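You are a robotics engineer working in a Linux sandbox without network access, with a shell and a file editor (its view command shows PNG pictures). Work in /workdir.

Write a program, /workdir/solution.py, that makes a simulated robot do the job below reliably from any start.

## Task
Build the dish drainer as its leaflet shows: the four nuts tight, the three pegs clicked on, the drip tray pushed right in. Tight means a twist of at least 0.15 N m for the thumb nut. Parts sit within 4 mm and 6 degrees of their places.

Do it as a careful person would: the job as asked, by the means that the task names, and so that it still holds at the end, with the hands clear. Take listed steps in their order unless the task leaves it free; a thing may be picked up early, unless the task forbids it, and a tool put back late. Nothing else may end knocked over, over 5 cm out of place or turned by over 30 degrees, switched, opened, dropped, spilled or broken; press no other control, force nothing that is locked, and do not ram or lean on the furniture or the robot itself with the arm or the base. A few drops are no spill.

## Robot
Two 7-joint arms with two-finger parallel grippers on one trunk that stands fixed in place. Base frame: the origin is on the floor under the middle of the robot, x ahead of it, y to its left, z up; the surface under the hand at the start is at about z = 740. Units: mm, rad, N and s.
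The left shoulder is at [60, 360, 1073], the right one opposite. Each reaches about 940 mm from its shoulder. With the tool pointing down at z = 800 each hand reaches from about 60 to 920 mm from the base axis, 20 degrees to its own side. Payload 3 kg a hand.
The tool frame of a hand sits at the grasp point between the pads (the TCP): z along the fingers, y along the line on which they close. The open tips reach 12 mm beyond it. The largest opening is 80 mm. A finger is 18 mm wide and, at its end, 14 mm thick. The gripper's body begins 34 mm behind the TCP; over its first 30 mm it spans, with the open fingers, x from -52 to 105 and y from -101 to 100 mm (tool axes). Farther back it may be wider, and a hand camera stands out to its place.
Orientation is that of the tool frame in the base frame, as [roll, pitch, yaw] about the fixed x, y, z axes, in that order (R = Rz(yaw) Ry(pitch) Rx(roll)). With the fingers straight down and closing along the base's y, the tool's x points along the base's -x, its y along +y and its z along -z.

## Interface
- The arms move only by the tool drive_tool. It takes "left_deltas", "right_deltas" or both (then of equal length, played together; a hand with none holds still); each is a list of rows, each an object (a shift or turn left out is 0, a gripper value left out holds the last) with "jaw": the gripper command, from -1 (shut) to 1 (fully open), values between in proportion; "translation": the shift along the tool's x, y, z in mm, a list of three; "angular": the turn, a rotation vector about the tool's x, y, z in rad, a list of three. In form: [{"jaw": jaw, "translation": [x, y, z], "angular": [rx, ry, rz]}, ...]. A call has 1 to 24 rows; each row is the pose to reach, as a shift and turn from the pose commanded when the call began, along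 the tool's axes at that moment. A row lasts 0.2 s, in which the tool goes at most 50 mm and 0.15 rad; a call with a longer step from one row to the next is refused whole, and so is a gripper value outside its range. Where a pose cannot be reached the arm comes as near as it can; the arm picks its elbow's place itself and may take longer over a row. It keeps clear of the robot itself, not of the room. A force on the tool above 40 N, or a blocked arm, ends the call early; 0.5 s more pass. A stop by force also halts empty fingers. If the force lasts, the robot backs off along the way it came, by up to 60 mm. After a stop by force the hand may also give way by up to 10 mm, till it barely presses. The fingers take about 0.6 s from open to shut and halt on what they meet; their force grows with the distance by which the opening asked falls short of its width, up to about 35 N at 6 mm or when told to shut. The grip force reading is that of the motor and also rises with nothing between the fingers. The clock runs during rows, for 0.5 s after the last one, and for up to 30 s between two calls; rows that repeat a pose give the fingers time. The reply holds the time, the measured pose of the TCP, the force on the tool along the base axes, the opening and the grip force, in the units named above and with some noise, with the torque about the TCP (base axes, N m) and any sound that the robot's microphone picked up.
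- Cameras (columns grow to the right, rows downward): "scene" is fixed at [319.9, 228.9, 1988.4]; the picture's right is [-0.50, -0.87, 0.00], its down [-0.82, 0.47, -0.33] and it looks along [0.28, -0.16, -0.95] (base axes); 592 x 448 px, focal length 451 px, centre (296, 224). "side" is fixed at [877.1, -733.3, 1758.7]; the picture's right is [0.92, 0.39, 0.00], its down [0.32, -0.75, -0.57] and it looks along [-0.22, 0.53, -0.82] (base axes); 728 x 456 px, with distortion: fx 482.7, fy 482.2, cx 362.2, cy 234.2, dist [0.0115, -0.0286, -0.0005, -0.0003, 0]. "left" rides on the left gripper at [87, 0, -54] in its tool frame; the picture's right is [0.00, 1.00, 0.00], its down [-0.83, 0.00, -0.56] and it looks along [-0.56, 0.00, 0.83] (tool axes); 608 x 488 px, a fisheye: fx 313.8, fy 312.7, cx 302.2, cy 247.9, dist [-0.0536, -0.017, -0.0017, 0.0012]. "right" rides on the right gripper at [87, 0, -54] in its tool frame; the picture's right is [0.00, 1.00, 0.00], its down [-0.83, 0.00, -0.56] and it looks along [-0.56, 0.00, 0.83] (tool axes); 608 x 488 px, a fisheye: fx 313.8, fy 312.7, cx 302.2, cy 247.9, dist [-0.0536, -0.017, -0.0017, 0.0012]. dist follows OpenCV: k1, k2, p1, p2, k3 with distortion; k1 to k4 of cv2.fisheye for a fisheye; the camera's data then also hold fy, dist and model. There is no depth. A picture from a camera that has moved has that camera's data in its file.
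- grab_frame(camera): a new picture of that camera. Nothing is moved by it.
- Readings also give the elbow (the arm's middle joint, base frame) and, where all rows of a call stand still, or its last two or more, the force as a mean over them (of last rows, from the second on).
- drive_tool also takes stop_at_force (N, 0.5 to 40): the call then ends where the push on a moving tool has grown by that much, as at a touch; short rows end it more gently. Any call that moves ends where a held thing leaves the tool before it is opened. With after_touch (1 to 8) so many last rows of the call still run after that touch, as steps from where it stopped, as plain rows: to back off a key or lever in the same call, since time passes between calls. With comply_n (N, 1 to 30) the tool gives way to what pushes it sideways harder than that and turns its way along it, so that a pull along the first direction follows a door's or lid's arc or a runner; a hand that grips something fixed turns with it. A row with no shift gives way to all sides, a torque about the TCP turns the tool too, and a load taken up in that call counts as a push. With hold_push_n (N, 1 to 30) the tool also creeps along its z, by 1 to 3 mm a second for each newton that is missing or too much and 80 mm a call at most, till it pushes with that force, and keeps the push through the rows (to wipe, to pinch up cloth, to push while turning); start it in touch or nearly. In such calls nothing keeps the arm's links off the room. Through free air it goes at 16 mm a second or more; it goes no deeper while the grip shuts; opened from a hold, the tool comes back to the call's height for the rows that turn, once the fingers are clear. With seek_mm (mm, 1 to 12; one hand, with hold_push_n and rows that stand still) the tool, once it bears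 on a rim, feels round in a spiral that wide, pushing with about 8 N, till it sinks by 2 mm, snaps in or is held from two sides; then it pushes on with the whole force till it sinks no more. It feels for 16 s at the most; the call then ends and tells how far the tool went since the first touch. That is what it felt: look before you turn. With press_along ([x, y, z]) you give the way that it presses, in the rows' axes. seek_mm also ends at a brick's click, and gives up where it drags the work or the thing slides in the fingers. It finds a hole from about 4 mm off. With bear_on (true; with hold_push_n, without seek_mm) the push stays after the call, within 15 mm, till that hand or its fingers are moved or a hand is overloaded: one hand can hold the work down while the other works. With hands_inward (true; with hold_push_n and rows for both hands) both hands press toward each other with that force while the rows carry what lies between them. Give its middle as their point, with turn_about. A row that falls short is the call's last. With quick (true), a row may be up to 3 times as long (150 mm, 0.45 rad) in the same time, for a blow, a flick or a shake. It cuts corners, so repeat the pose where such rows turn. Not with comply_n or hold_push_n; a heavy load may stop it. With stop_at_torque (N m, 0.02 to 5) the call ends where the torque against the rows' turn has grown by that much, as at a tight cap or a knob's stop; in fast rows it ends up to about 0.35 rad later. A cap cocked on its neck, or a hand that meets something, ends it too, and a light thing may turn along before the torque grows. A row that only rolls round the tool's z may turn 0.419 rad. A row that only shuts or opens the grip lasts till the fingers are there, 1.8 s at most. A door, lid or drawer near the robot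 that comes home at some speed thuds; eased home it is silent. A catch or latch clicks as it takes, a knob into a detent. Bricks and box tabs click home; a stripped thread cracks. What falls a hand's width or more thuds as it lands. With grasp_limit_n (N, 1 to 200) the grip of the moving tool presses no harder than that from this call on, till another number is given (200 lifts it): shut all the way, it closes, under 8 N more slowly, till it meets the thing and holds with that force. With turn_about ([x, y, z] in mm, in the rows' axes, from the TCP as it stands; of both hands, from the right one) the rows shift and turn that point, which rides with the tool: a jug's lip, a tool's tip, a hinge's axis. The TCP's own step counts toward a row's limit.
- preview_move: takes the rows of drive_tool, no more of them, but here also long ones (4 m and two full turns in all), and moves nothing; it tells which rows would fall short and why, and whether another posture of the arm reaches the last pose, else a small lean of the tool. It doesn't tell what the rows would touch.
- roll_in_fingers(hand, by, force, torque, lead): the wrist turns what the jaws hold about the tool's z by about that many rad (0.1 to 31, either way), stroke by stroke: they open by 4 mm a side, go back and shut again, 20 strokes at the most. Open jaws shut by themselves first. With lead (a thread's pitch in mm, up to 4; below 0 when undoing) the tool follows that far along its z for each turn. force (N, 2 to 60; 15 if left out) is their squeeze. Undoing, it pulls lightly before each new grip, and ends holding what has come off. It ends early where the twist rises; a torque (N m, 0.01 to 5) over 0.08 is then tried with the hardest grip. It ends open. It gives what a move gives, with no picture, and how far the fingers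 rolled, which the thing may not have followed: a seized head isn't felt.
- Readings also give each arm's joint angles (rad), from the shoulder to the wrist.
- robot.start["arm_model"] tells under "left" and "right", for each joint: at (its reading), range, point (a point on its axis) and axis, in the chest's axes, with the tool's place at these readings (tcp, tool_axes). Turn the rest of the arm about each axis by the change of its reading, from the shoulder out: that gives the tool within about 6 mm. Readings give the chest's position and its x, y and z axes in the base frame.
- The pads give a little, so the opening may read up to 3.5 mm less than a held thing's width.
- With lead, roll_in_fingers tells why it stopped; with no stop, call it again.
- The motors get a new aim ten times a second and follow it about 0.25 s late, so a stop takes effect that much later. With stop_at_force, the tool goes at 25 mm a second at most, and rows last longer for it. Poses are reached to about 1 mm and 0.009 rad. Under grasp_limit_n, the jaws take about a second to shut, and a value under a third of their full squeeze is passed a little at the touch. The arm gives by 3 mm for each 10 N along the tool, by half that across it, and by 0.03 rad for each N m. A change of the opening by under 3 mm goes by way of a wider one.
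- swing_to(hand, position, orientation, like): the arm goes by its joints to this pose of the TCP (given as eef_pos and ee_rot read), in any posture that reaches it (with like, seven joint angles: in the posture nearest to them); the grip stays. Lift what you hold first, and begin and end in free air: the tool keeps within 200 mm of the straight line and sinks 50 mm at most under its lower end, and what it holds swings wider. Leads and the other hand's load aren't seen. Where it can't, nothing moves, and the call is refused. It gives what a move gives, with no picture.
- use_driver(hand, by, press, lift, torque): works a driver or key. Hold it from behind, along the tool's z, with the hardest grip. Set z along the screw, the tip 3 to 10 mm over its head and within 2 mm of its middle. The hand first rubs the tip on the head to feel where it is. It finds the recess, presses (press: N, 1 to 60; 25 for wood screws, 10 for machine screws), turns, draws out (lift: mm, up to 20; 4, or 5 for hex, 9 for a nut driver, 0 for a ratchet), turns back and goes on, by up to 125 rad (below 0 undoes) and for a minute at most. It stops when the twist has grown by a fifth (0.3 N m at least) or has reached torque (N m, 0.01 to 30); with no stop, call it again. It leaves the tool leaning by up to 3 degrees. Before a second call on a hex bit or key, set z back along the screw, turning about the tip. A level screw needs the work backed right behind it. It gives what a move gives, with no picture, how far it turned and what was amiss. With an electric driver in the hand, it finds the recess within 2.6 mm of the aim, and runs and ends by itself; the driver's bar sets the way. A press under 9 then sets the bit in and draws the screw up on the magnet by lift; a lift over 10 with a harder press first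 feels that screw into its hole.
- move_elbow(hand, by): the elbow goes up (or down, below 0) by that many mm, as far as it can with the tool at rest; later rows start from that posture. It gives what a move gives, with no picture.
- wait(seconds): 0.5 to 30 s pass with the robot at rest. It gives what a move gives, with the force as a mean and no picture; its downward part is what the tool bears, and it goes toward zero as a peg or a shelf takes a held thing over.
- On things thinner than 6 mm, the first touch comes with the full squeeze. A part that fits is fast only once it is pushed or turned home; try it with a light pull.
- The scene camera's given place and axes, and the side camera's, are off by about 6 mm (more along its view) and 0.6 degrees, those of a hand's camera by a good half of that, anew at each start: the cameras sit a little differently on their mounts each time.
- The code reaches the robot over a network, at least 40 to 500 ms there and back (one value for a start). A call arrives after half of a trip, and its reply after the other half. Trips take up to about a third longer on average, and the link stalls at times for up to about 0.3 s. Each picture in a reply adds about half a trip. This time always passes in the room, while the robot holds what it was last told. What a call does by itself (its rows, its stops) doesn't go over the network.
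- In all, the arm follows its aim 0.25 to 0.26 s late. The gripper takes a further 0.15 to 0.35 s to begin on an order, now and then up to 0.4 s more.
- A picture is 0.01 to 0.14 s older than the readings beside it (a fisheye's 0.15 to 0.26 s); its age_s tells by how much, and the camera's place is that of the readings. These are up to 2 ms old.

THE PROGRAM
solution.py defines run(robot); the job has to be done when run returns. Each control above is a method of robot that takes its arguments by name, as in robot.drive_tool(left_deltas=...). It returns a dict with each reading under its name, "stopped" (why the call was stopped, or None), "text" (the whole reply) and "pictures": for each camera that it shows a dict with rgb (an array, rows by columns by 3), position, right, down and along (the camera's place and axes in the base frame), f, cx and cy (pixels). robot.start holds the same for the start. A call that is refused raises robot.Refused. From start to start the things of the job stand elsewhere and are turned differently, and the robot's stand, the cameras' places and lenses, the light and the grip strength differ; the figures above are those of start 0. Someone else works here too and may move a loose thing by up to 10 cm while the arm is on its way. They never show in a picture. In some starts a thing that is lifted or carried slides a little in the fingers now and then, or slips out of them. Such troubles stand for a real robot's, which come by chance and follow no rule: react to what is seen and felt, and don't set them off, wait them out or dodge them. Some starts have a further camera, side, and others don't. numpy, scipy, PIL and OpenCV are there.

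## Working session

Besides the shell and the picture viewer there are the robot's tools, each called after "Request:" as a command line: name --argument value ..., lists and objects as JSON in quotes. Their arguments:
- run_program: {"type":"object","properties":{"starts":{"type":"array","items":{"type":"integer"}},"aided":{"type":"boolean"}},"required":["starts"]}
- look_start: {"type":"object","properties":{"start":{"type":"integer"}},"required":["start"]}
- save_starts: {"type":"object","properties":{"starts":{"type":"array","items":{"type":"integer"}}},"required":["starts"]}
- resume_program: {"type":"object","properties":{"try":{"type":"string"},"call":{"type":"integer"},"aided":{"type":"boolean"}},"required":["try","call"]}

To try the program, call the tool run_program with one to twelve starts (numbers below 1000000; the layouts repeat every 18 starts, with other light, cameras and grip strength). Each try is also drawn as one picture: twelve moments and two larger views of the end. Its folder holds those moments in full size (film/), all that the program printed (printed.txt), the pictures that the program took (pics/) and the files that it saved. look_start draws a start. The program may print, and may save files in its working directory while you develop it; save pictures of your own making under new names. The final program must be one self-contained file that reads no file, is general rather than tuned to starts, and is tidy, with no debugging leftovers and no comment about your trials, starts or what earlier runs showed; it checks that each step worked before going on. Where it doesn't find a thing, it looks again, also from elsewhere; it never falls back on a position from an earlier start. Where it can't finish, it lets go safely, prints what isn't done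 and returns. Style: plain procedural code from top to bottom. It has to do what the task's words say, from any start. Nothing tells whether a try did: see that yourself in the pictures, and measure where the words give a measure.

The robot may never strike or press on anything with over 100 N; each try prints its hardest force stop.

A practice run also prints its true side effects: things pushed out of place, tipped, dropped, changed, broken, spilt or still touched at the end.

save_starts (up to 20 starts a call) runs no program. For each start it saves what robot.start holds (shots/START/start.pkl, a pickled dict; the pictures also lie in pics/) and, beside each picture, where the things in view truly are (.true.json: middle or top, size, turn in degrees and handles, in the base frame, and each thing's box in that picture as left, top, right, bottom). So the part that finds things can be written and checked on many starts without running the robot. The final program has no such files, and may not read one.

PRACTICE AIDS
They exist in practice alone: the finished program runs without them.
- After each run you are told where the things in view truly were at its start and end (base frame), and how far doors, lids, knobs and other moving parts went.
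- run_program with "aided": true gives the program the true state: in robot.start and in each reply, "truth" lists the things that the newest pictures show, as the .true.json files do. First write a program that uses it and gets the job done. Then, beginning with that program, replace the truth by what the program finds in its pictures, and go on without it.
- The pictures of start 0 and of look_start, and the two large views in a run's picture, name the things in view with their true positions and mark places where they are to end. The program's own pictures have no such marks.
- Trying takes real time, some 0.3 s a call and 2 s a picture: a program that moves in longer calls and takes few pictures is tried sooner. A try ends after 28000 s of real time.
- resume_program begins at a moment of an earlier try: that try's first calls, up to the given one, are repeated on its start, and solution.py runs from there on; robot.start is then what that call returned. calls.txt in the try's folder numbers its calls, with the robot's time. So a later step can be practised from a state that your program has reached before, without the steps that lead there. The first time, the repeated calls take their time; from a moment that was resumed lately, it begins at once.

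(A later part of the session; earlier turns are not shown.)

```bash
cd /workdir && cat src/d_move.py src/f_handle.py
```

```text
# ---------------------------------------------------------------- moving the hands

CAMERA = np.array([86.5, 0.0, -53.7])
GAZE = np.array([-0.562, 0.0, 0.827])


def tool(hand, reading=None):
    reading = reading or S['reading']
    T = shift(*reading[hand + '_eef_pos'])
    T[:3, :3] = Rotation.from_euler('xyz', reading[hand + '_ee_rot']).as_matrix()
    return T


def force(hand):
    return np.array(S['reading'].get(hand + '_mean force') or S['reading'][hand + '_wrist_force'])


def opening(hand):
    return S['reading'][hand + '_gripper_width']


def others(*excepted):
    return [thing for thing in S['things'] if not any(thing is other for other in excepted)]


def aim(hand):
    """The pose last commanded, unless the arm has ended up elsewhere."""
    far, angle = apart(S['aim'][hand], tool(hand))
    return S['aim'][hand] if far < 1.8 and angle < 0.8 else tool(hand)


def call(name, **arguments):
    """Runs one of the robot's controls and keeps track of what the hands hold.  Tells why it stopped, or None."""
    try:
        S['reading'] = getattr(S['robot'], name)(**arguments)
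    except S['robot'].Refused as refusal:
        raise Trouble('a move was refused: %s' % refusal)
    stopped, load = S['reading']['stopped'], S['load']
    if load:
        load['pose'] = tool(S['hand']) @ inv(load['grip'])
        if not load['style']['narrow'] / 3 < opening(S['hand']) < load['style']['narrow'] + 8:
            S['load'], load['lost'] = None, True
            raise Trouble('the %s slipped out of the fingers' % load['kind'])
    return stopped


def drive(hand, poses, width=None, **options):
    """One call of drive_tool through these poses.  Tells why it stopped, or None."""
    start = aim(hand)
    rows, last = [], np.zeros(3)
    for T in poses:
        angular = rotvec(inv(start) @ T)
        if angular @ last < 0 and np.linalg.norm(last) > 2:
            angular -= 2 * np.pi * unit(angular)
        rows.append({'translation': spot(inv(start) @ T).tolist(), 'angular': angular.tolist()})
        last = angular
    if width is not None:
        rows = [dict(row, jaw=float(np.clip(width / 40 - 1, -1, 1))) for row in rows]
    stopped = call('drive_tool', **{hand + '_deltas': rows}, **options)
    S['aim'][hand] = tool(hand) if stopped or 'hold_push_n' in options or 'comply_n' in options else poses[-1]
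    return stopped


def follow(hand, poses, width=None, **options):
    """Drives through any number of poses.  Tells why it stopped, or None."""
    for k in range(0, len(poses), 24):
        stopped = drive(hand, poses[k:k + 24], width, **options)
        if stopped:
            return stopped
    return None


def move(hand, *goals, stride=45.0, swing=8.0, width=None, rest=0, **options):
    """Goes in straight lines through the goals.  Tells why it stopped, or None."""
    poses = [T for a, b in zip((aim(hand),) + goals, goals) for T in resampled([a, b], stride, swing, True)]
    return follow(hand, poses + [goals[-1]] * rest, width, **options)


def route(hand, goal):
    """Tool poses that lead round by the joints to the goal, well over everything in between."""
    start, load = aim(hand), S['load']
    q = np.array([S['reading'][hand + '_joint angles'], postures(hand, [goal])[0][0]])
    count = int(max(apart(start, goal)[0] / 25, np.abs(q[1] - q[0]).max() / 0.12)) + 4
    share = np.linspace(0, 1, count + 1)
    poses = forward(hand, q[0] + np.outer(share, q[1] - q[0]))[0]
    poses = [between(start @ inv(poses[0]) @ T, goal @ inv(poses[-1]) @ T, s) for T, s in zip(poses, share)]
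    home = shoulder(hand)[:2]
    radius = np.interp(share, [0, 1], [np.linalg.norm(spot(T)[:2] - home) for T in (start, goal)])
    track = np.array([home + r * unit(spot(T)[:2] - home) for T, r in zip(poses, radius)])
    aside = np.outer(np.sin(np.pi * share) ** 0.7, unit((track[-1] - track[0] + 1e-6)[::-1] * [1, -1]))
    height = np.interp(share, [0, 1], np.minimum([start[2, 3], goal[2, 3]], CEILING))
    scene = max(opening(hand), 40), others(load), load
    _, end_gaps, end_out = trial(hand, [start, goal], *scene)
    hang = max(12, start[2, 3] - points_of([load])[:, 2].min()) if load else 12
    safe = max(S['table'] + 135 + hang, S['floor']) if apart(start, goal)[0] > 60 else 0
    best = (np.inf, None)
    for top in sorted(np.arange(height.min(), CEILING + 1, 25), key=lambda z: (z < safe, abs(z - safe))):
        for detour in (0, 70, -70, 140, -140):
            path = [placed(T, [*xy, max(z, top)]) for T, xy, z in zip(poses, track + detour * aside, height)]
            path = resampled([start] + path + [goal], 15, 8)
            play, gap, out = trial(hand, path, *scene)
            away = np.array([[np.hypot(*(spot(T) - spot(end))[:2]) + apart(T, end)[1] for end in (start, goal)] for T in path])
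            wanted = np.minimum((end_gaps - 2 + np.maximum(away - 10, 0) / 3).min(1), 23)
            strain = 300 * max(0.03 - play[2:-2].min(initial=1), 0)
            fault = max((wanted - gap).max(), 0) + strain + max(out.max() - end_out.max() - 5, 0) / 5
            if fault == 0:
                return path
            if (gap > np.minimum(wanted - 3, 5)).all() and strain < 20:
                best = min(best, (fault, path), key=lambda item: item[0])
    if best[1] is None:
        raise Trouble('there is no free way for the %s hand' % hand)
    return best[1]


def resampled(path, stride, swing, gentle=False):
    """A path as even steps of at most this shift and turn; if gentle, with shorter ones at its ends."""
    length = np.cumsum([0] + [max(np.divide(apart(a, b), (stride, swing))) + 1e-6 for a, b in zip(path, path[1:])])
    count = int(length[-1]) + 1
    speed = np.array([0.25, 0.6] + [1.0] * (count - 1) + [0.6, 0.25]) if gentle and count > 1 else np.ones(count)
    where = np.interp(np.cumsum(speed) / speed.sum() * length[-1], length, np.arange(len(path)))
    index = np.minimum(where.astype(int), len(path) - 2)
    return [between(path[k], path[k + 1], at - k) for k, at in zip(index, where)]


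def travel(hand, goal, width=None):
    """Brings the hand, with what it holds, through free air to the goal; the other one makes room first."""
    if S['hand'] != hand:
        park()
        S['hand'] = hand
    pace = (25, 4.5) if S['load'] and S['load']['kind'] in ('frame', 'basket', 'tray') else (45, 8)
    poses = resampled([aim(hand)] + route(hand, goal), *pace, True) + [goal]
    for leg in np.array_split(poses, (len(poses) + 23) // 24):
        drive(hand, leg, width)
        raise_elbow(hand)
        far, angle = apart(tool(hand), leg[-1])
        if far > 8 or angle > 4:
            raise Trouble('the %s hand did not get to its place' % hand)


def raise_elbow(hand):
    """Brings back an elbow that has swung out sideways."""
    elbow = forward(hand, postures(hand, [tool(hand)])[0])[1][0, 3]
    miss = elbow - S['reading'][hand + '_elbow']
    if np.linalg.norm(miss) > 50:
        call('move_elbow', hand=hand, by=float(max(miss[2], 0) + 10))


def park():
    travel(S['hand'], placed(pointing(0), PARKED * [1, SIDE[S['hand']], 1]))


def settle(hand, goal, point=(0, 0, 0), within=0.6, tries=4):
    """Corrects the arm until this point of the tool is where the goal puts it."""
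    for attempt in range(tries):
        now = tool(hand)
        miss = apply(goal, point) - apply(now, point)
        if apart(now, goal)[1] > 0.8 and attempt < 2:
            target = goal @ inv(now) @ aim(hand)
        elif np.linalg.norm(miss * [1, 1, 0.5]) > within:
            target = shift(*miss * (0.7 if np.linalg.norm(miss) < 1.5 else 1)) @ aim(hand)
        else:
            return
        move(hand, target, stride=10, swing=3, rest=2)


def grip(hand, width, **options):
    drive(hand, [aim(hand)] * 3, width, **options)
    return opening(hand)


def looking(target, distance, yaw, pitch=0.0):
    """The tool pose from which its camera has the target in the middle of the picture."""
    T = pointing(yaw, pitch)
    return placed(T, np.asarray(target, float) - apply(T, CAMERA + distance * GAZE))


def in_sight(camera, target, things):
    """Whether none of these things is near the line from the camera to the target."""
    points = points_of(things) - target
    along = np.clip(points @ unit(camera - target), 25, np.linalg.norm(camera - target))
    return np.linalg.norm(points - np.outer(along, unit(camera - target)), axis=1).min(initial=99) > 14


def hand_for(point):
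    return S['hand'] if S['load'] or abs(point[1]) < 150 else 'left' if point[1] > 0 else 'right'


def views(target, distance, subject=None, pitches=(0, 0), hand=None):
    """Pictures of a point, each from a free place on another side of it."""
    hand, load, pics = hand or hand_for(target), S['load'], []
    options = np.array([(distance * far, yaw, tilt) for far in (1, 1.35, 1.8) for yaw in range(0, 360, 20)
                        for tilt in (-25, -12, 0, 12, 25, 38)])
    poses = np.array([looking(target, *option) for option in options])
    q, play = postures(hand, poses)
    usable = np.flatnonzero((play > 0.1) & (poses[:, 2, 3] > S['floor']) & (poses[:, 2, 3] < CEILING))
    base = 4 * np.maximum(0.3 - play, 0) + 4 * np.maximum(-0.3 - q[:, 1], 0) + 1.5 * options[:, 0] / distance
    _, gap, out = trial(hand, poses[usable], 80, others(load), load)
    base[usable] += out / 20 + [2.5 * (not in_sight(apply(T, CAMERA), target, others(load, subject))) for T in poses[usable]]
    usable = usable[gap > 20]
    if not len(usable):
        raise Trouble('the %s hand finds no place to look from' % hand)
    for pitch in pitches:
        cost = base + 0.2 * np.abs(q - S['reading'][hand + '_joint angles']).sum(1) + np.abs(options[:, 2] - pitch) / 25
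        for pic in pics:
            cost += 3 * np.maximum(poses[:, :2, 1] @ pic['tool'][:2, 1], 0) ** 2
            cost += 50 * np.maximum(poses[:, :3, :3] @ GAZE @ pic['axes'][2] - 0.8, 0)
        travel(hand, poses[usable[cost[usable].argmin()]], None if load else 80)
        pics.append(picture(hand))
    return pics


# ---------------------------------------------------------------- taking parts and setting them down

# How firmly a part is taken to keep its place in the fingers, along and about the tool's axes; and, if it
# slides down or swings under its weight, along and about those of the base.
HELD_FAST, HELD_LOOSELY = np.array([40, 10, 40, 10, 40, 10]), np.array([15, 15, 0.3, 2, 2, 10])
STANDOFF = 50.0  # a hand comes to a part, and leaves it, along this much of its own axis


def style(grip, wide, narrow, cost=0.0, roll=0):
    """A way to hold a part: the tool's pose in its axes, the opening before and after, and how much it
    is disliked.  With a roll the hand comes askew, and the part swings into line as the fingers shut."""
    return {'grip': grip, 'reach': grip @ turn(x=roll), 'wide': wide, 'narrow': narrow, 'cost': cost + abs(roll) / 12}


def across(point, back, pitches, wide, narrow, cost=0.0, yaws=(0,), rolls=(0,)):
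    """Grips at a point of an upright part, pitched either way, with the tool so far back from there."""
    return [style(shift(*point) @ pointing(yaw, pitch) @ shift(z=-back), wide, narrow, cost + abs(pitch) / 40, roll)
            for pitch in np.union1d(pitches, np.negative(pitches)) for yaw in yaws for roll in rolls]


STYLES = {
    'frame': [style(shift(8.4, 85 * s, FRAME_RIM) @ turn(x=-12 * s) @ shift(z=-14) @ pointing(yaw), 28, 3.5)
              for s in (-1, 1) for yaw in (0, 180)],
    'basket': [style(shift(x, 85 * s, BASKET_RIM) @ turn(x=-7.7 * s) @ shift(z=-10) @ pointing(yaw), 24, 3, cost)
               for x, s, cost in ((25.3, -1, 0), (8.4, 1, 2)) for yaw in (0, 180)],
    'tray': [style(shift(119.5 * s, y, 16.5 + abs(pitch) / 12) @ pointing(90, pitch), 20, 3, abs(y + 30) / 100 + abs(pitch) / 30)
             for s in (-1, 1) for y in (-50, -30, -10) for pitch in (-18, 0, 18)]
            + [style(shift(x, -83.5, 17) @ pointing(yaw), 18, 3, 0.4 + abs(x) / 100) for x in (-55, 0, 55) for yaw in (0, 180)],
    'cup': [way for y, z in ((0, 88), (-20, 88), (20, 88), (-28, 92), (28, 92))
            for way in across((0, y, z), 0, (0, 12, 19, 26, 38), 76, 56, abs(y) / 50 + (z - 88) / 8, (90,))]
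           + [way for x in (0, -11, 11) for way in across((x, 41, 93), 0, (0, 25), 22, 2, 2, (0, 180), (0, -14, 14))],
    'post': across((0, 0, 140), 0, (0, 15, 28, 40), 36, 12) + across((0, 0, 130), 8, (55, 70, 90), 30, 12, 1),
    'peg': across((0, 0, 44), 0, (0, 15, 30), 34, 12) + across((0, 0, 14), 6, (65, 75, 90), 38, 21, 1),
    'nut': across((0, 0, 8.5), 6, (0,), 42, 25) + across((0, 0, 11), 8, (0, 12, 22, 32, 42, 52, 65), 40, 25, 1.5)
           + across((0, 0, 8.5), 6, (75, 90), 40, 25, 1.5),
}
# The tray is pushed by its handle with the leading edges of both fingertips.
TRAY_PUSH = [style(shift(*TRAY_HANDLE) @ pointing(yaw, pitch) @ shift(9 * np.sign(pitch), 0, -12), 16, 16)
             for yaw, pitch in ((90, 17), (90, 24), (90, 32), (270, -9), (270, -18), (270, -28))]


def spins(kind):
    """The turns about its own axis that leave a part looking the same."""
    return np.array([turn(z=360 * k / SYMMETRY[kind]) for k in range(SYMMETRY[kind])])


def plan(thing, paths, styles=None, lifted=True, things=None):
    """The easiest way to grip a part and lead it along one of these paths of poses, or None."""
    kind, things, best = thing['kind'], things or others(thing), {'cost': np.inf}
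    routes = np.array([np.array(path) @ spin for path in paths for spin in spins(kind)])
    for way in sorted(styles or STYLES[kind], key=lambda way: way['cost']):
        for hand in SIDE:
            cost = way['cost'] + 0.2 * (hand != S['hand']) + 2 * max(S['tried'].count((hand, id(way))) - 1, 0)
            if cost >= best['cost']:
                continue
            poses = thing['pose'] @ spins(kind) @ way['reach']
            taking = np.max([effort(hand, T, way['wide'], things)
                             for T in (poses, poses @ shift(z=-STANDOFF), raised(poses, lifted * lift(kind)))], 0)
            if cost + taking.min() >= best['cost']:
                continue
            poses = routes @ way['grip']
            leading = effort(hand, poses.reshape(-1, 4, 4), way['wide'], things).reshape(len(routes), -1).max(1)
            inward = spot(S['frame']['pose']) - poses[:, 0, :3, 3]
            leading += 0.25 * (1 + np.sum(poses[:, 0, :3, 0] * inward, 1) / np.linalg.norm(inward, axis=1))
            cost += taking.min() + leading.min()
            if cost < best['cost']:
                path, spin = divmod(leading.argmin(), SYMMETRY[kind])
                best = {'cost': cost, 'hand': hand, 'style': way, 'from': thing['pose'] @ spins(kind)[taking.argmin()],
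                        'path': path, 'spin': spins(kind)[spin]}
    return best if 'hand' in best else None


def lift(kind):
    """How far a part is raised before it is carried anywhere."""
    return max(45, ENTRY[kind] + 25)


def close_on(thing, way):
    """Brings the hand round a part, if that is still where it was seen, and shuts it."""
    hand, kind, wide = way['hand'], thing['kind'], way['style']['wide']
    target = way['from'] @ way['style']['reach']
    S['tried'].append((hand, id(way['style'])))
    travel(hand, target @ shift(z=-STANDOFF), wide)
    pics = unhidden([picture(hand)], thing)
    T = fit(pics, kind, thing['pose'], (0, 1), (9, 5, 3, 2))
    if 'seat' not in thing and (agreement(pics, kind, T, 3.5) < 0.45 or apart(T, thing['pose'])[0] > 3.5):
        raise Trouble('the %s is no longer where it was seen' % kind)
    if move(hand, target, stride=12, rest=1, stop_at_force=8) and apart(tool(hand), target)[0] > 6:
        raise Trouble('the fingers met something on their way to the %s' % kind)
    if not S['reading']['stopped']:
        settle(hand, target, within=0.5)
    narrow = way['style']['narrow']
    if not max(narrow / 3, narrow - 3) < grip(hand, 0, grasp_limit_n=200) < narrow + 4:
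        grip(hand, wide)
        raise Trouble('the fingers did not get the %s' % kind)
    miss = inv(target) @ tool(hand)
    thing.update(pose=way['from'], home=way['from'], style=way['style'],
                 grip=way['style']['grip'] @ shift(*spot(miss) * [1, 0, 1]) @ turn(y=np.degrees(rotvec(miss)[1])))


def take(thing, paths):
    """Picks a part up in such a way that it can go along one of the paths.  Gives that way, or None."""
    locate(thing)
    way = plan(thing, paths)
    if way:
        close_on(thing, way)
        S['load'] = thing
        if move(way['hand'], raised(aim(way['hand']), lift(thing['kind'])), stride=12, rest=1, stop_at_force=20):
            raise Trouble('the %s is caught on something' % thing['kind'])
        regard()
    return way


def regard(margin=0.15):
    """Notes how the load really sits in the fingers.  That it has slid or swung is believed if this
    fits the picture better by the margin.  Gives the picture."""
    hand, load = S['hand'], S['load']
    kind, pics = load['kind'], [picture(hand)]
    at = pics[0]['tool']
    T = fit(pics, kind, at @ inv(load['grip']), ANY_WAY, (3, 2, 2), stiffness=HELD_FAST, about=at)
    share = agreement(pics, kind, T) + margin * (0.3 if kind == 'post' else 1)
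    slides = [raised(T, -drop) for drop in (0, 4, 9, -5)]
    swings = [at @ turn(*size * way) @ inv(load['grip']) for size in (5, 10, 15, 20) for way in np.vstack([np.eye(3)[:2], -np.eye(3)[:2]])]
    for k, guess in enumerate(slides + swings):
        if k >= len(slides) and (share > 0.8 or kind in ('nut', 'peg')):
            break
        guess = fit(pics, kind, guess, ANY_WAY, (10, 6, 4, 3, 2, 2), stiffness=HELD_LOOSELY, about=shift(*spot(at)))
        if agreement(pics, kind, guess) > max(share, SURE):
            T, share = guess, agreement(pics, kind, guess)
    load.update(pose=T, grip=inv(T) @ at)
    return pics


def height_over(goal):
    return S['load']['pose'][2, 3] - goal[2, 3]


def lower(goal, entry, limit=4):
    """Lets the load down toward its goal until it bears, well aimed from this height on."""
    hand, G = S['hand'], S['load']['grip']
    above = raised(goal, entry + 4) @ G
    if not move(hand, above, stride=8, rest=1, stop_at_force=limit + 1):
        settle(hand, above, spot(inv(G)), within=0.35)
        move(hand, raised(aim(hand), -entry - 8), stride=3, rest=2, stop_at_force=limit)


def sink(goal):
    """Lowers the load into what guides it, feeling round for the opening if need be.  Tells whether it is in."""
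    hand, kind = S['hand'], S['load']['kind']
    lower(goal, ENTRY[kind])
    if kind != 'basket' and max(GUIDED[kind], ENTRY[kind] - 8) < height_over(goal) < ENTRY[kind] + 8:
        drive(hand, [aim(hand)] * 2, hold_push_n=5, seek_mm=4, press_along=(-tool(hand)[2, :3]).tolist())
    if height_over(goal) > GUIDED[kind] or kind == 'basket':
        regard(margin=0)
    return height_over(goal) < GUIDED[kind] and (kind != 'basket' or lean(S['load']['pose']) < 1.5)


def release():
    """Opens the hand and draws it back."""
    hand, load = S['hand'], S['load']
    S['load'] = None
    grip(hand, load['style']['wide'])
    move(hand, aim(hand) @ shift(z=-STANDOFF), stride=15)


def put_down(goal):
    """Sets the load down where nothing has to fit, or a post into a holder."""
    hand, load = S['hand'], S['load']
    if load['kind'] == 'frame':
        load['grip'] = load['style']['grip']
    travel(hand, raised(goal, lift(load['kind'])) @ load['grip'])
    if load['kind'] == 'frame':
        move(hand, raised(goal, -3) @ load['grip'], stride=6, rest=2, stop_at_force=15)
    elif load['kind'] == 'post':
        sink(goal)
    else:
        lower(goal, 3)
    release()
    load['pose'] = goal


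def free_places(thing):
    """Poses on bare, flat ground in which a small part is out of the way and easy to reach."""
    size = np.linalg.norm((points_of([thing]) - middle(thing))[:, :2], axis=1).max()
    flat = (S['off_boards'] < -size - 5) | (S['off_boards'] > size + 15) & (S['off_table'] < -size)
    site = distance_from(area(*[apply(S['site'], block(*box)) for box in SITE]))
    room = np.minimum(distance_from(footprints(others(thing))), site - 40) - size
    score = np.where(flat & (room > 25), np.minimum(room, 60) - np.linalg.norm(GRID - [540, -300], axis=2) / 10, -np.inf)
    rest = placed(thing['pose'] if lean(thing['pose']) > 60 else turn(z=heading(thing['pose'])), [0, 0, 0])
    rest = shift(*-apply(rest, MIDDLE[thing['kind']])[:2], -apply(rest, cloud(thing['kind']))[:, 2].min()) @ rest
    places = []
    while score.max() > -np.inf and len(places) < 5:
        cell = np.unravel_index(score.argmax(), score.shape)
        places += [shift(*GRID[cell], ground(GRID[cell])) @ turn(z=yaw) @ rest
                   for yaw in (range(0, 360, 45) if lean(rest) > 60 or thing['kind'] == 'cup' else [0])]
        score[np.linalg.norm(GRID - GRID[cell], axis=2) < 50] = -np.inf
    return places


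def set_aside(thing):
    """Moves a nut, a peg or the cup to a free place."""
    places = free_places(thing)
    way = places and take(thing, [[place, raised(place, lift(thing['kind']))] for place in places])
    if not way:
        raise Trouble('the %s cannot be moved to a free place' % thing['kind'])
    put_down(places[way['path']] @ way['spin'])


def hover(base, seat, height):
    """Holds the load this high over its seat on the base, with a fresh look at both.  Gives the seat's pose."""
    hand, load, checked = S['hand'], S['load'], False
    for _ in range(5):
        target = raised(base['pose'] @ seat, height) @ load['grip']
        if apart(tool(hand), target)[0] > 20:
            travel(hand, target)
        else:
            move(hand, target, stride=8, swing=3, rest=2)
        pics = regard()
        if load['kind'] != 'nut' and agreement(pics, load['kind'], load['pose'], 2.5) < 0.35:
            raise Trouble('the %s is not seen well enough in the fingers' % load['kind'])
        if not follow_drainer(pics) and not checked:
            checked = locate_drainer()
        far, angle = apart(raised(base['pose'] @ seat, height), load['pose'])
        if far < 3 and angle < 1.5:
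            return base['pose'] @ seat
    raise Trouble('the %s cannot be lined up with its place' % load['kind'])
```

```bash
cd /workdir && cat src/g_steps.py
```

```text
# ---------------------------------------------------------------- the steps of the leaflet

# The room that the drainer, its cup holder and the tray's way into it take up, in the frame's axes.
SITE = np.array([(-152, 152, -113, 97, 0, 1), (140, 209, -49, 49, 0, 1), (-121, 121, -317, -85, 0, 1)], float)
ELBOW_ROOM = {'nut': 62, 'peg': 62, 'cup': 40, 'post': 40, 'holder': 25, 'tray': 20, 'basket': 20}
TRAY_PATH = np.array([shift(0, -200, 45), shift(0, -200), shift(0, -155)])
TRAY_SLIDE = np.array([shift(y=y) for y in (-160, -100, -70, -40, 0)])
TIGHT = 0.23  # N m
THREAD = 1.0  # mm for each turn


def site_costs(sites, things, slack=0):
    """How badly each of these poses suits the frame, and for each the small parts that would have to make room."""
    feet = np.array([[x, y, 0, 1] for x in (-140, 0, 140) for y in (-85, 0, 85)])
    lane = np.array([[x, y, 0, 1] for x in (-121, 0, 121) for y in (-160, -220, -280, -317)])
    feet, lane = (sites @ feet.T).transpose(0, 2, 1), (sites @ lane.T).transpose(0, 2, 1)
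    clear = np.minimum(on_map('off_boards', feet).min(1) - 12, on_map('off_boards', lane).min(1))
    firm = np.maximum(on_map('off_table', feet).max(1) + 10, on_map('off_table', lane[:, ::4]).max(1) - 25)
    costs = np.where((clear > 14 - slack) & (firm < slack), np.maximum(30 - clear, 0) / 15 + np.maximum(firm + 25, 0) / 25, np.inf)
    blockers = [[] for _ in sites]
    for thing in things:
        points = points_of([thing]) * [1, 1, 0]
        points = points[np.unique(np.round(points / 15), axis=0, return_index=True)[1]]
        for k in np.flatnonzero(np.isfinite(costs)):
            if gap_to_boxes((points - spot(sites[k]) * [1, 1, 0]) @ sites[k, :3, :3], SITE) < ELBOW_ROOM[thing['kind']] - slack:
                costs[k] += 1.5 if thing['kind'] in ('nut', 'peg', 'cup') else np.inf
                blockers[k].append(thing)
    return costs, blockers


def least_effort(hand, kind, path, styles, things):
    """How awkward it is, with the best of these grips, to lead a part along a path of poses."""
    poses = np.array([T @ spin @ way['grip'] for way in styles for spin in spins(kind)[::1 + SYMMETRY[kind] // 8] for T in path])
    costs = effort(hand, poses, styles[0]['wide'], [thing for thing in things if thing['kind'] != kind])
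    return costs.reshape(-1, len(path)).max(1).min()


def nearer_hand(kind):
    return 'left' if points_of(loose(kind))[:, 1].mean() > 0 else 'right'


def choose_site():
    """The pose for the frame, its front toward the robot, in which the rest of the work is easiest."""
    sites = np.array([shift(x, y, S['table']) @ turn(z=yaw)
                      for x in range(520, 760, 25) for y in range(-140, 150, 14) for yaw in range(-108, -71, 9)])
    costs, blockers = site_costs(sites, others(S['frame']))
    costs += np.abs(sites[:, 0, 3] - 570) / 100 + np.abs(sites[:, 0, 0]) * 1.5
    best = (np.inf, None)
    for k in np.argsort(costs)[:40]:
        if costs[k] >= best[0]:
            break
        site, things = sites[k], others(S['frame'], *blockers[k]) + [{'kind': 'frame', 'pose': sites[k]}]
        cost = costs[k] + least_effort(nearer_hand('tray'), 'tray', site @ TRAY_PATH, STYLES['tray'][4::9], things)
        cost += min(least_effort(hand, 'tray', site @ TRAY_SLIDE, TRAY_PUSH, things) for hand in SIDE)
        for kind in ('cup', 'post'):
            cost += max(least_effort(nearer_hand(kind), kind, [seat, raised(seat, lift(kind))], STYLES[kind][:7], things)
                        for seat in site @ SEATS[kind])
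        for seat in site @ SEATS['basket'][0] @ SEATS['nut']:
            cost += min(least_effort(hand, 'nut', [seat], STYLES['nut'][:1], things) + (hand != nearer_hand('nut')) for hand in SIDE)
        best = min(best, (cost, k), key=lambda item: item[0])
    if best[1] is None:
        raise Trouble('there is no room to build in')
    return sites[best[1]], blockers[best[1]]


def frame_has_room():
    """Whether the frame stands flat on the table, with a free way for the tray."""
    costs, blockers = site_costs(S['frame']['pose'][None], others(S['frame'], *loose('tray')), 10)
    return lean(S['frame']['pose']) < 1 and costs[0] < np.inf and not blockers[0]


def place_frame():
    """Stands the frame where there is room to slide the tray in from its front."""
    frame = S['frame']
    S['site'], blockers = choose_site()
    for thing in blockers:
        set_aside(thing)
    if not take(frame, [[S['site'], raised(S['site'], lift('frame'))]]):
        raise Trouble('the frame is out of reach')
    put_down(S['site'])
    locate(frame)
    if not frame_has_room():
        raise Trouble('the frame does not stand where it should')
    S['site'] = frame['pose'] = on_table(frame['pose'])


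def start_tray():
    """Lays the tray before the frame, and leads it by its wall between the legs as far as the hand has room."""
    frame, tray = S['frame'], loose('tray')[0]
    if not frame_has_room():
        place_frame()
    if max(np.divide(apart(tray['pose'], frame['pose'] @ TRAY_PATH[1]), (15, 4))) > 1:
        if not take(tray, [frame['pose'] @ TRAY_PATH]):
            raise Trouble('the tray cannot be brought to the frame')
        put_down(frame['pose'] @ TRAY_PATH[1])
    if not follow_drainer(locate(tray)):
        locate_drainer()
    if max(np.divide(apart(tray['pose'], frame['pose'] @ TRAY_PATH[1]), (15, 4))) > 1:
        raise Trouble('the tray does not lie before the frame')
    tray['pose'] = on_table(tray['pose'])
    way = plan(tray, [frame['pose'] @ TRAY_PATH[1:]], lifted=False)
    if not way:
        raise Trouble('the tray is out of reach')
    close_on(tray, way)
    hand, G = way['hand'], tray['grip']
    stages = np.array([frame['pose'] @ shift(0, y, 1) for y in range(-200, -99, 5)])
    room = np.isfinite(effort(hand, stages @ G, 20, others(tray))) & (trial(hand, stages @ G, 20, [frame])[1] > 10)
    goal = stages[max(np.cumprod(room).sum() - 1, 9)]
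    S['load'] = tray
    move(hand, stages[0] @ G, stride=3, swing=1, rest=1, stop_at_force=4)
    settle(hand, stages[0] @ G, apply(inv(G), [0, 85, 0]), within=0.4)
    for _ in range(3):
        if apart(tool(hand), goal @ G)[0] > 5:
            move(hand, goal @ G, stride=5, rest=1, stop_at_force=4)
    if apart(tool(hand), goal @ G)[0] > 5:
        move(hand, stages[0] @ G, stride=10)
    release()
    tray['pose'] = on_table(tray['pose'])
    if apart(tray['pose'], goal)[0] > 8:
        raise Trouble('the tray does not go in between the legs')
    tray['seat'] = 0


def seen_on_seat(thing):
    """Looks at a mounted part.  Gives its pose in its seat's axes, or None if it isn't seen there."""
    kind = thing['kind']
    point = TRAY_HANDLE if kind == 'tray' else MIDDLE[kind]
    pics = views(apply(thing['pose'], point), 200, thing)
    if not follow_drainer(pics):
        locate_drainer()
        pics = views(apply(thing['pose'], point), 200, thing)
    pics = unhidden(pics, thing)
    T = fit(pics, kind, thing['pose'], ON_TABLE if kind == 'tray' else LEVEL, (10, 6, 4, 2, 2))
    if agreement(pics, kind, T) < 0.45:
        return None
    thing['pose'] = T
    return inv(base_of(kind)['pose'] @ SEATS[kind][thing['seat']]) @ T


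def push_tray():
    """Pushes the tray by its handle up to the stop at the back of the frame.  Tells whether it was felt to stop there."""
    frame, tray = S['frame'], mounted('tray')[0]
    out = (inv(frame['pose']) @ tray['pose'])[1, 3] - 8
    path = np.array([frame['pose'] @ shift(y=y) for y in np.linspace(out, 0, 7)])
    way = plan(dict(tray, pose=path[0]), [path], TRAY_PUSH, lifted=False, things=others(tray))
    if not way:
        raise Trouble('the handle of the tray is out of reach')
    hand, G = way['hand'], way['style']['grip']
    travel(hand, path[0] @ G @ shift(z=-STANDOFF), way['style']['wide'])
    move(hand, path[0] @ G, stride=12, rest=1, stop_at_force=4)
    reached, before, stopped = out, -np.inf, None
    while before + 2 < reached < -1.5 and apart(tool(hand), frame['pose'] @ shift(y=reached) @ G)[0] < 5:
        stopped = (reached < -8 and move(hand, frame['pose'] @ shift(y=-6) @ G, stride=5, stop_at_force=4)
                   or move(hand, frame['pose'] @ shift(y=5) @ G, stride=1.2, rest=2, stop_at_force=3))
        before, reached = reached, (inv(frame['pose']) @ tool(hand) @ inv(G))[1, 3]
    tray['pose'] = frame['pose'] @ shift(y=np.clip(reached, out + 8, 1))
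    move(hand, frame['pose'] @ shift(y=reached - 5) @ G @ shift(z=-STANDOFF), stride=15)
    return stopped and reached > -1.5


def fit_tray():
    """Brings the tray in if it is still loose, and sees to it that it is right in."""
    if loose('tray'):
        start_tray()
        push_tray()
    tray = mounted('tray')[0]
    for _ in range(3):
        offset = seen_on_seat(tray)
        if offset is not None and offset[1, 3] > -1.5:
            return
        if push_tray():
            return
        if offset is None:
            del tray['seat']
            tray['lost'] = True
            break
    raise Trouble('the tray is not right in')


def base_of(kind):
    return mounted('basket')[0] if kind in ('nut', 'peg') else S['frame']


def fetch(kind, seats):
    """Picks up a part of this kind for one of these seats, making room first if need be.  Gives the way."""
    paths = [[raised(base_of(kind)['pose'] @ seat, z) for z in (4 * (kind == 'nut'), lift(kind))] for seat in seats]
    parts = sorted(loose(kind), key=lambda thing: (lean(thing['pose']) < 45, thing['pose'][0, 3]))
    for thing in parts:
        way = take(thing, paths)
        if way:
            return way
    if kind in ('post', 'basket'):
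        raise Trouble('the %s is out of reach' % kind)
    for thing in sorted(loose('nut', 'peg', 'cup'), key=lambda thing: apart(thing['pose'], parts[0]['pose'])[0]):
        if plan(thing, [[place] for place in free_places(thing)]):
            set_aside(thing)
            break
    raise Trouble('the %s had to be given room first' % kind)


def mount(kind):
    """Brings one more part of this kind onto a free seat."""
    free = [k for k in range(NUMBER[kind]) if k not in [thing['seat'] for thing in mounted(kind)]]
    way = fetch(kind, [SEATS[kind][k] for k in free])
    hand, thing, seat = S['hand'], S['load'], SEATS[kind][free[way['path']]] @ way['spin']
    for _ in range(3):
        goal = hover(base_of(kind), seat, ENTRY[kind] + (8 if kind == 'basket' else 20))
        if sink(goal) and (kind != 'peg' or click_on(goal)):
            break
        move(hand, raised(aim(hand), ENTRY[kind] + 8 - height_over(goal)), stride=8)
    else:
        raise Trouble('the %s does not go into its place' % kind)
    thing['seat'] = free[way['path']]
    if kind == 'nut' and way['style'] is STYLES['nut'][0]:
        S['load'] = None
        return
    release()
    if kind in ('nut', 'peg'):
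        return
    thing['pose'] = goal
    offset = seen_on_seat(thing)
    if offset is None or np.linalg.norm(spot(offset)) > 3.3:
        del thing['seat']
        raise Trouble('the %s does not sit in its place' % kind)


def click_on(goal):
    """Presses the peg down its pin.  Tells whether it has clicked home."""
    hand = S['hand']
    for limit in (13, 20):
        move(hand, raised(aim(hand), -height_over(goal) - limit / 3), stride=1.5, rest=2, stop_at_force=limit)
        if 'heard' in S['reading']['text'] and height_over(goal) < 6:
            return True
    regard()
    return height_over(goal) < 2


def twist(hand):
    """The torque with which the nut resists being tightened."""
    return -np.dot(S['reading'][hand + '_moment'], tool(hand)[:3, 2])


def roll(hand, angle, down=0.0, regrip=False, **options):
    """Rolls the hand about its axis, with a nut or (to grip it anew) round it.  Tells why it stopped, or None."""
    count = int(abs(angle) / 0.41) + 1
    rows = [{'translation': [0, 0, down * k / count], 'angular': [0, 0, angle * k / count]} for k in range(1, count + 1)]
    if regrip:
        rows = [{'jaw': 35 / 40 - 1}] + rows + [rows[-1], dict(rows[-1], jaw=-1)]
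    stopped = call('drive_tool', **{hand + '_deltas': rows}, **options)
    S['aim'][hand] = tool(hand)
    return stopped


def fit_nut():
    """Puts one more nut on its stud, runs it down stroke by stroke, and makes it tight."""
    if all('tight' in thing for thing in mounted('nut')):
        mount('nut')
    nut = next(thing for thing in mounted('nut') if 'tight' not in thing)
    seat = base_of('nut')['pose'] @ SEATS['nut'][nut['seat']]
    if opening(S['hand']) > 30:
        if seen_on_seat(nut) is None:
            del nut['seat']
            raise Trouble('the nut has not stayed on its stud')
        seat = base_of('nut')['pose'] @ SEATS['nut'][nut['seat']]
        nut['pose'] = shift(*spot(nut['pose']))
        way = plan(nut, [[nut['pose']]], STYLES['nut'][:1], lifted=False)
        if not way:
            raise Trouble('the nut is out of reach on its stud')
        close_on(nut, way)
    hand = S['hand']
    sense = np.sign(np.dot(S['robot'].start['arm_model'][hand]['axis'][6], S['robot'].start['arm_model'][hand]['tool_axes'][2]))
    first, last = np.sort(sense * np.array(S['robot'].start['arm_model'][hand]['range'][6])) + [0.3, -0.3]
    centre, preload = spot(tool(hand)), 0.8
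    for _ in range(16):
        room = last - sense * S['reading'][hand + '_joint angles'][6]
        down = min(room / (2 * np.pi) * THREAD + preload, tool(hand)[2, 3] - seat[2, 3] - 13.5)
        stopped = room > 0.3 and roll(hand, room, down, stop_at_torque=0.1)
        preload *= room <= 0.3
        room = last - sense * S['reading'][hand + '_joint angles'][6]
        if not stopped or room < 1.4:
            roll(hand, -2 if stopped else room - (last - first), regrip=True, grasp_limit_n=12)
            settle(hand, placed(pointing(heading(tool(hand) @ inv(pointing(0)))), [*centre[:2], tool(hand)[2, 3]]), within=1.0, tries=1)
        if stopped and make_tight(hand):
            break
    else:
        raise Trouble('the nut does not get tight')
    nut.update(tight=True, pose=seat)
    S['load'] = nut
    release()
    nut['pose'] = seat


def make_tight(hand):
    """Turns a seated nut on in small steps with the hardest grip.  Tells whether the twist has risen enough."""
    grip(hand, 0, grasp_limit_n=200)
    twists = [0, 0]
    for _ in range(20):
        roll(hand, 0.06)
        twists.append(twist(hand))
        if np.mean(twists[-2:]) > TIGHT:
            return True
    return False


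def inspect():
    """Looks at every part on the drainer.  Gives the names of those that are not in their places."""
    offsets = [(thing['kind'], seen_on_seat(thing)) for thing in mounted('cup', 'nut', 'peg')]
    return [kind for kind, offset in offsets if offset is None or np.linalg.norm(spot(offset)) > 4]


def recover():
    """Gets the hand clear after a mishap, and puts back what it holds."""
    hand, load = S['hand'], S['load']
    if load and 'seat' in load:
        release()
    elif load:
        put_down(load['home'])
    else:
        if 5 < opening(hand) < 30:
            grip(hand, opening(hand) + 15)
        if tool(hand)[2, 3] < CEILING - STANDOFF:
            move(hand, aim(hand) @ shift(z=-STANDOFF / 2), stride=10, stop_at_force=10)


def persist(step, *arguments):
    """Does a step, and begins it anew, in the end with other grips, if something goes wrong."""
    S['tried'] = []
    for attempt in range(6):
        try:
            if attempt:
                recover()
            if step is not survey and S['frame'].get('lost'):
                locate_drainer()
            return step(*arguments)
        except Trouble as trouble:
            print('Setback: %s.' % trouble)
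    raise Trouble


def give_up():
    """Lets go of whatever the hand holds, where it came from or else right below, and clears the table."""
    for step in (recover, let_down, park):
        try:
            step()
        except Trouble as trouble:
            print('Setback: %s.' % trouble)


def let_down():
    if S['load']:
        hand = S['hand']
        move(hand, raised(aim(hand), S['table'] - 3 - points_of([S['load']])[:, 2].min()), stride=5, stop_at_force=5)
        release()


def build():
    persist(survey)
    persist(place_frame)
    persist(fit_tray)
    persist(mount, 'cup')
    while loose('post'):
        persist(mount, 'post')
    persist(mount, 'basket')
    while loose('nut'):
        persist(fit_nut)
    while loose('peg'):
        persist(mount, 'peg')
    persist(fit_tray)
    for kind in persist(inspect):
        print('Not done: a %s is not seen in its place.' % kind)
    persist(park)


def run(robot):
    S.update(robot=robot, reading=robot.start, table=740.0, clouds={}, things=[], load=None, hand='left')
    S['aim'] = {hand: tool(hand) for hand in SIDE}
    try:
        build()
    except Trouble:
        print('Not done:', ', '.join(thing['kind'] for thing in loose(*SEATS)) or 'the last step')
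        give_up()
```

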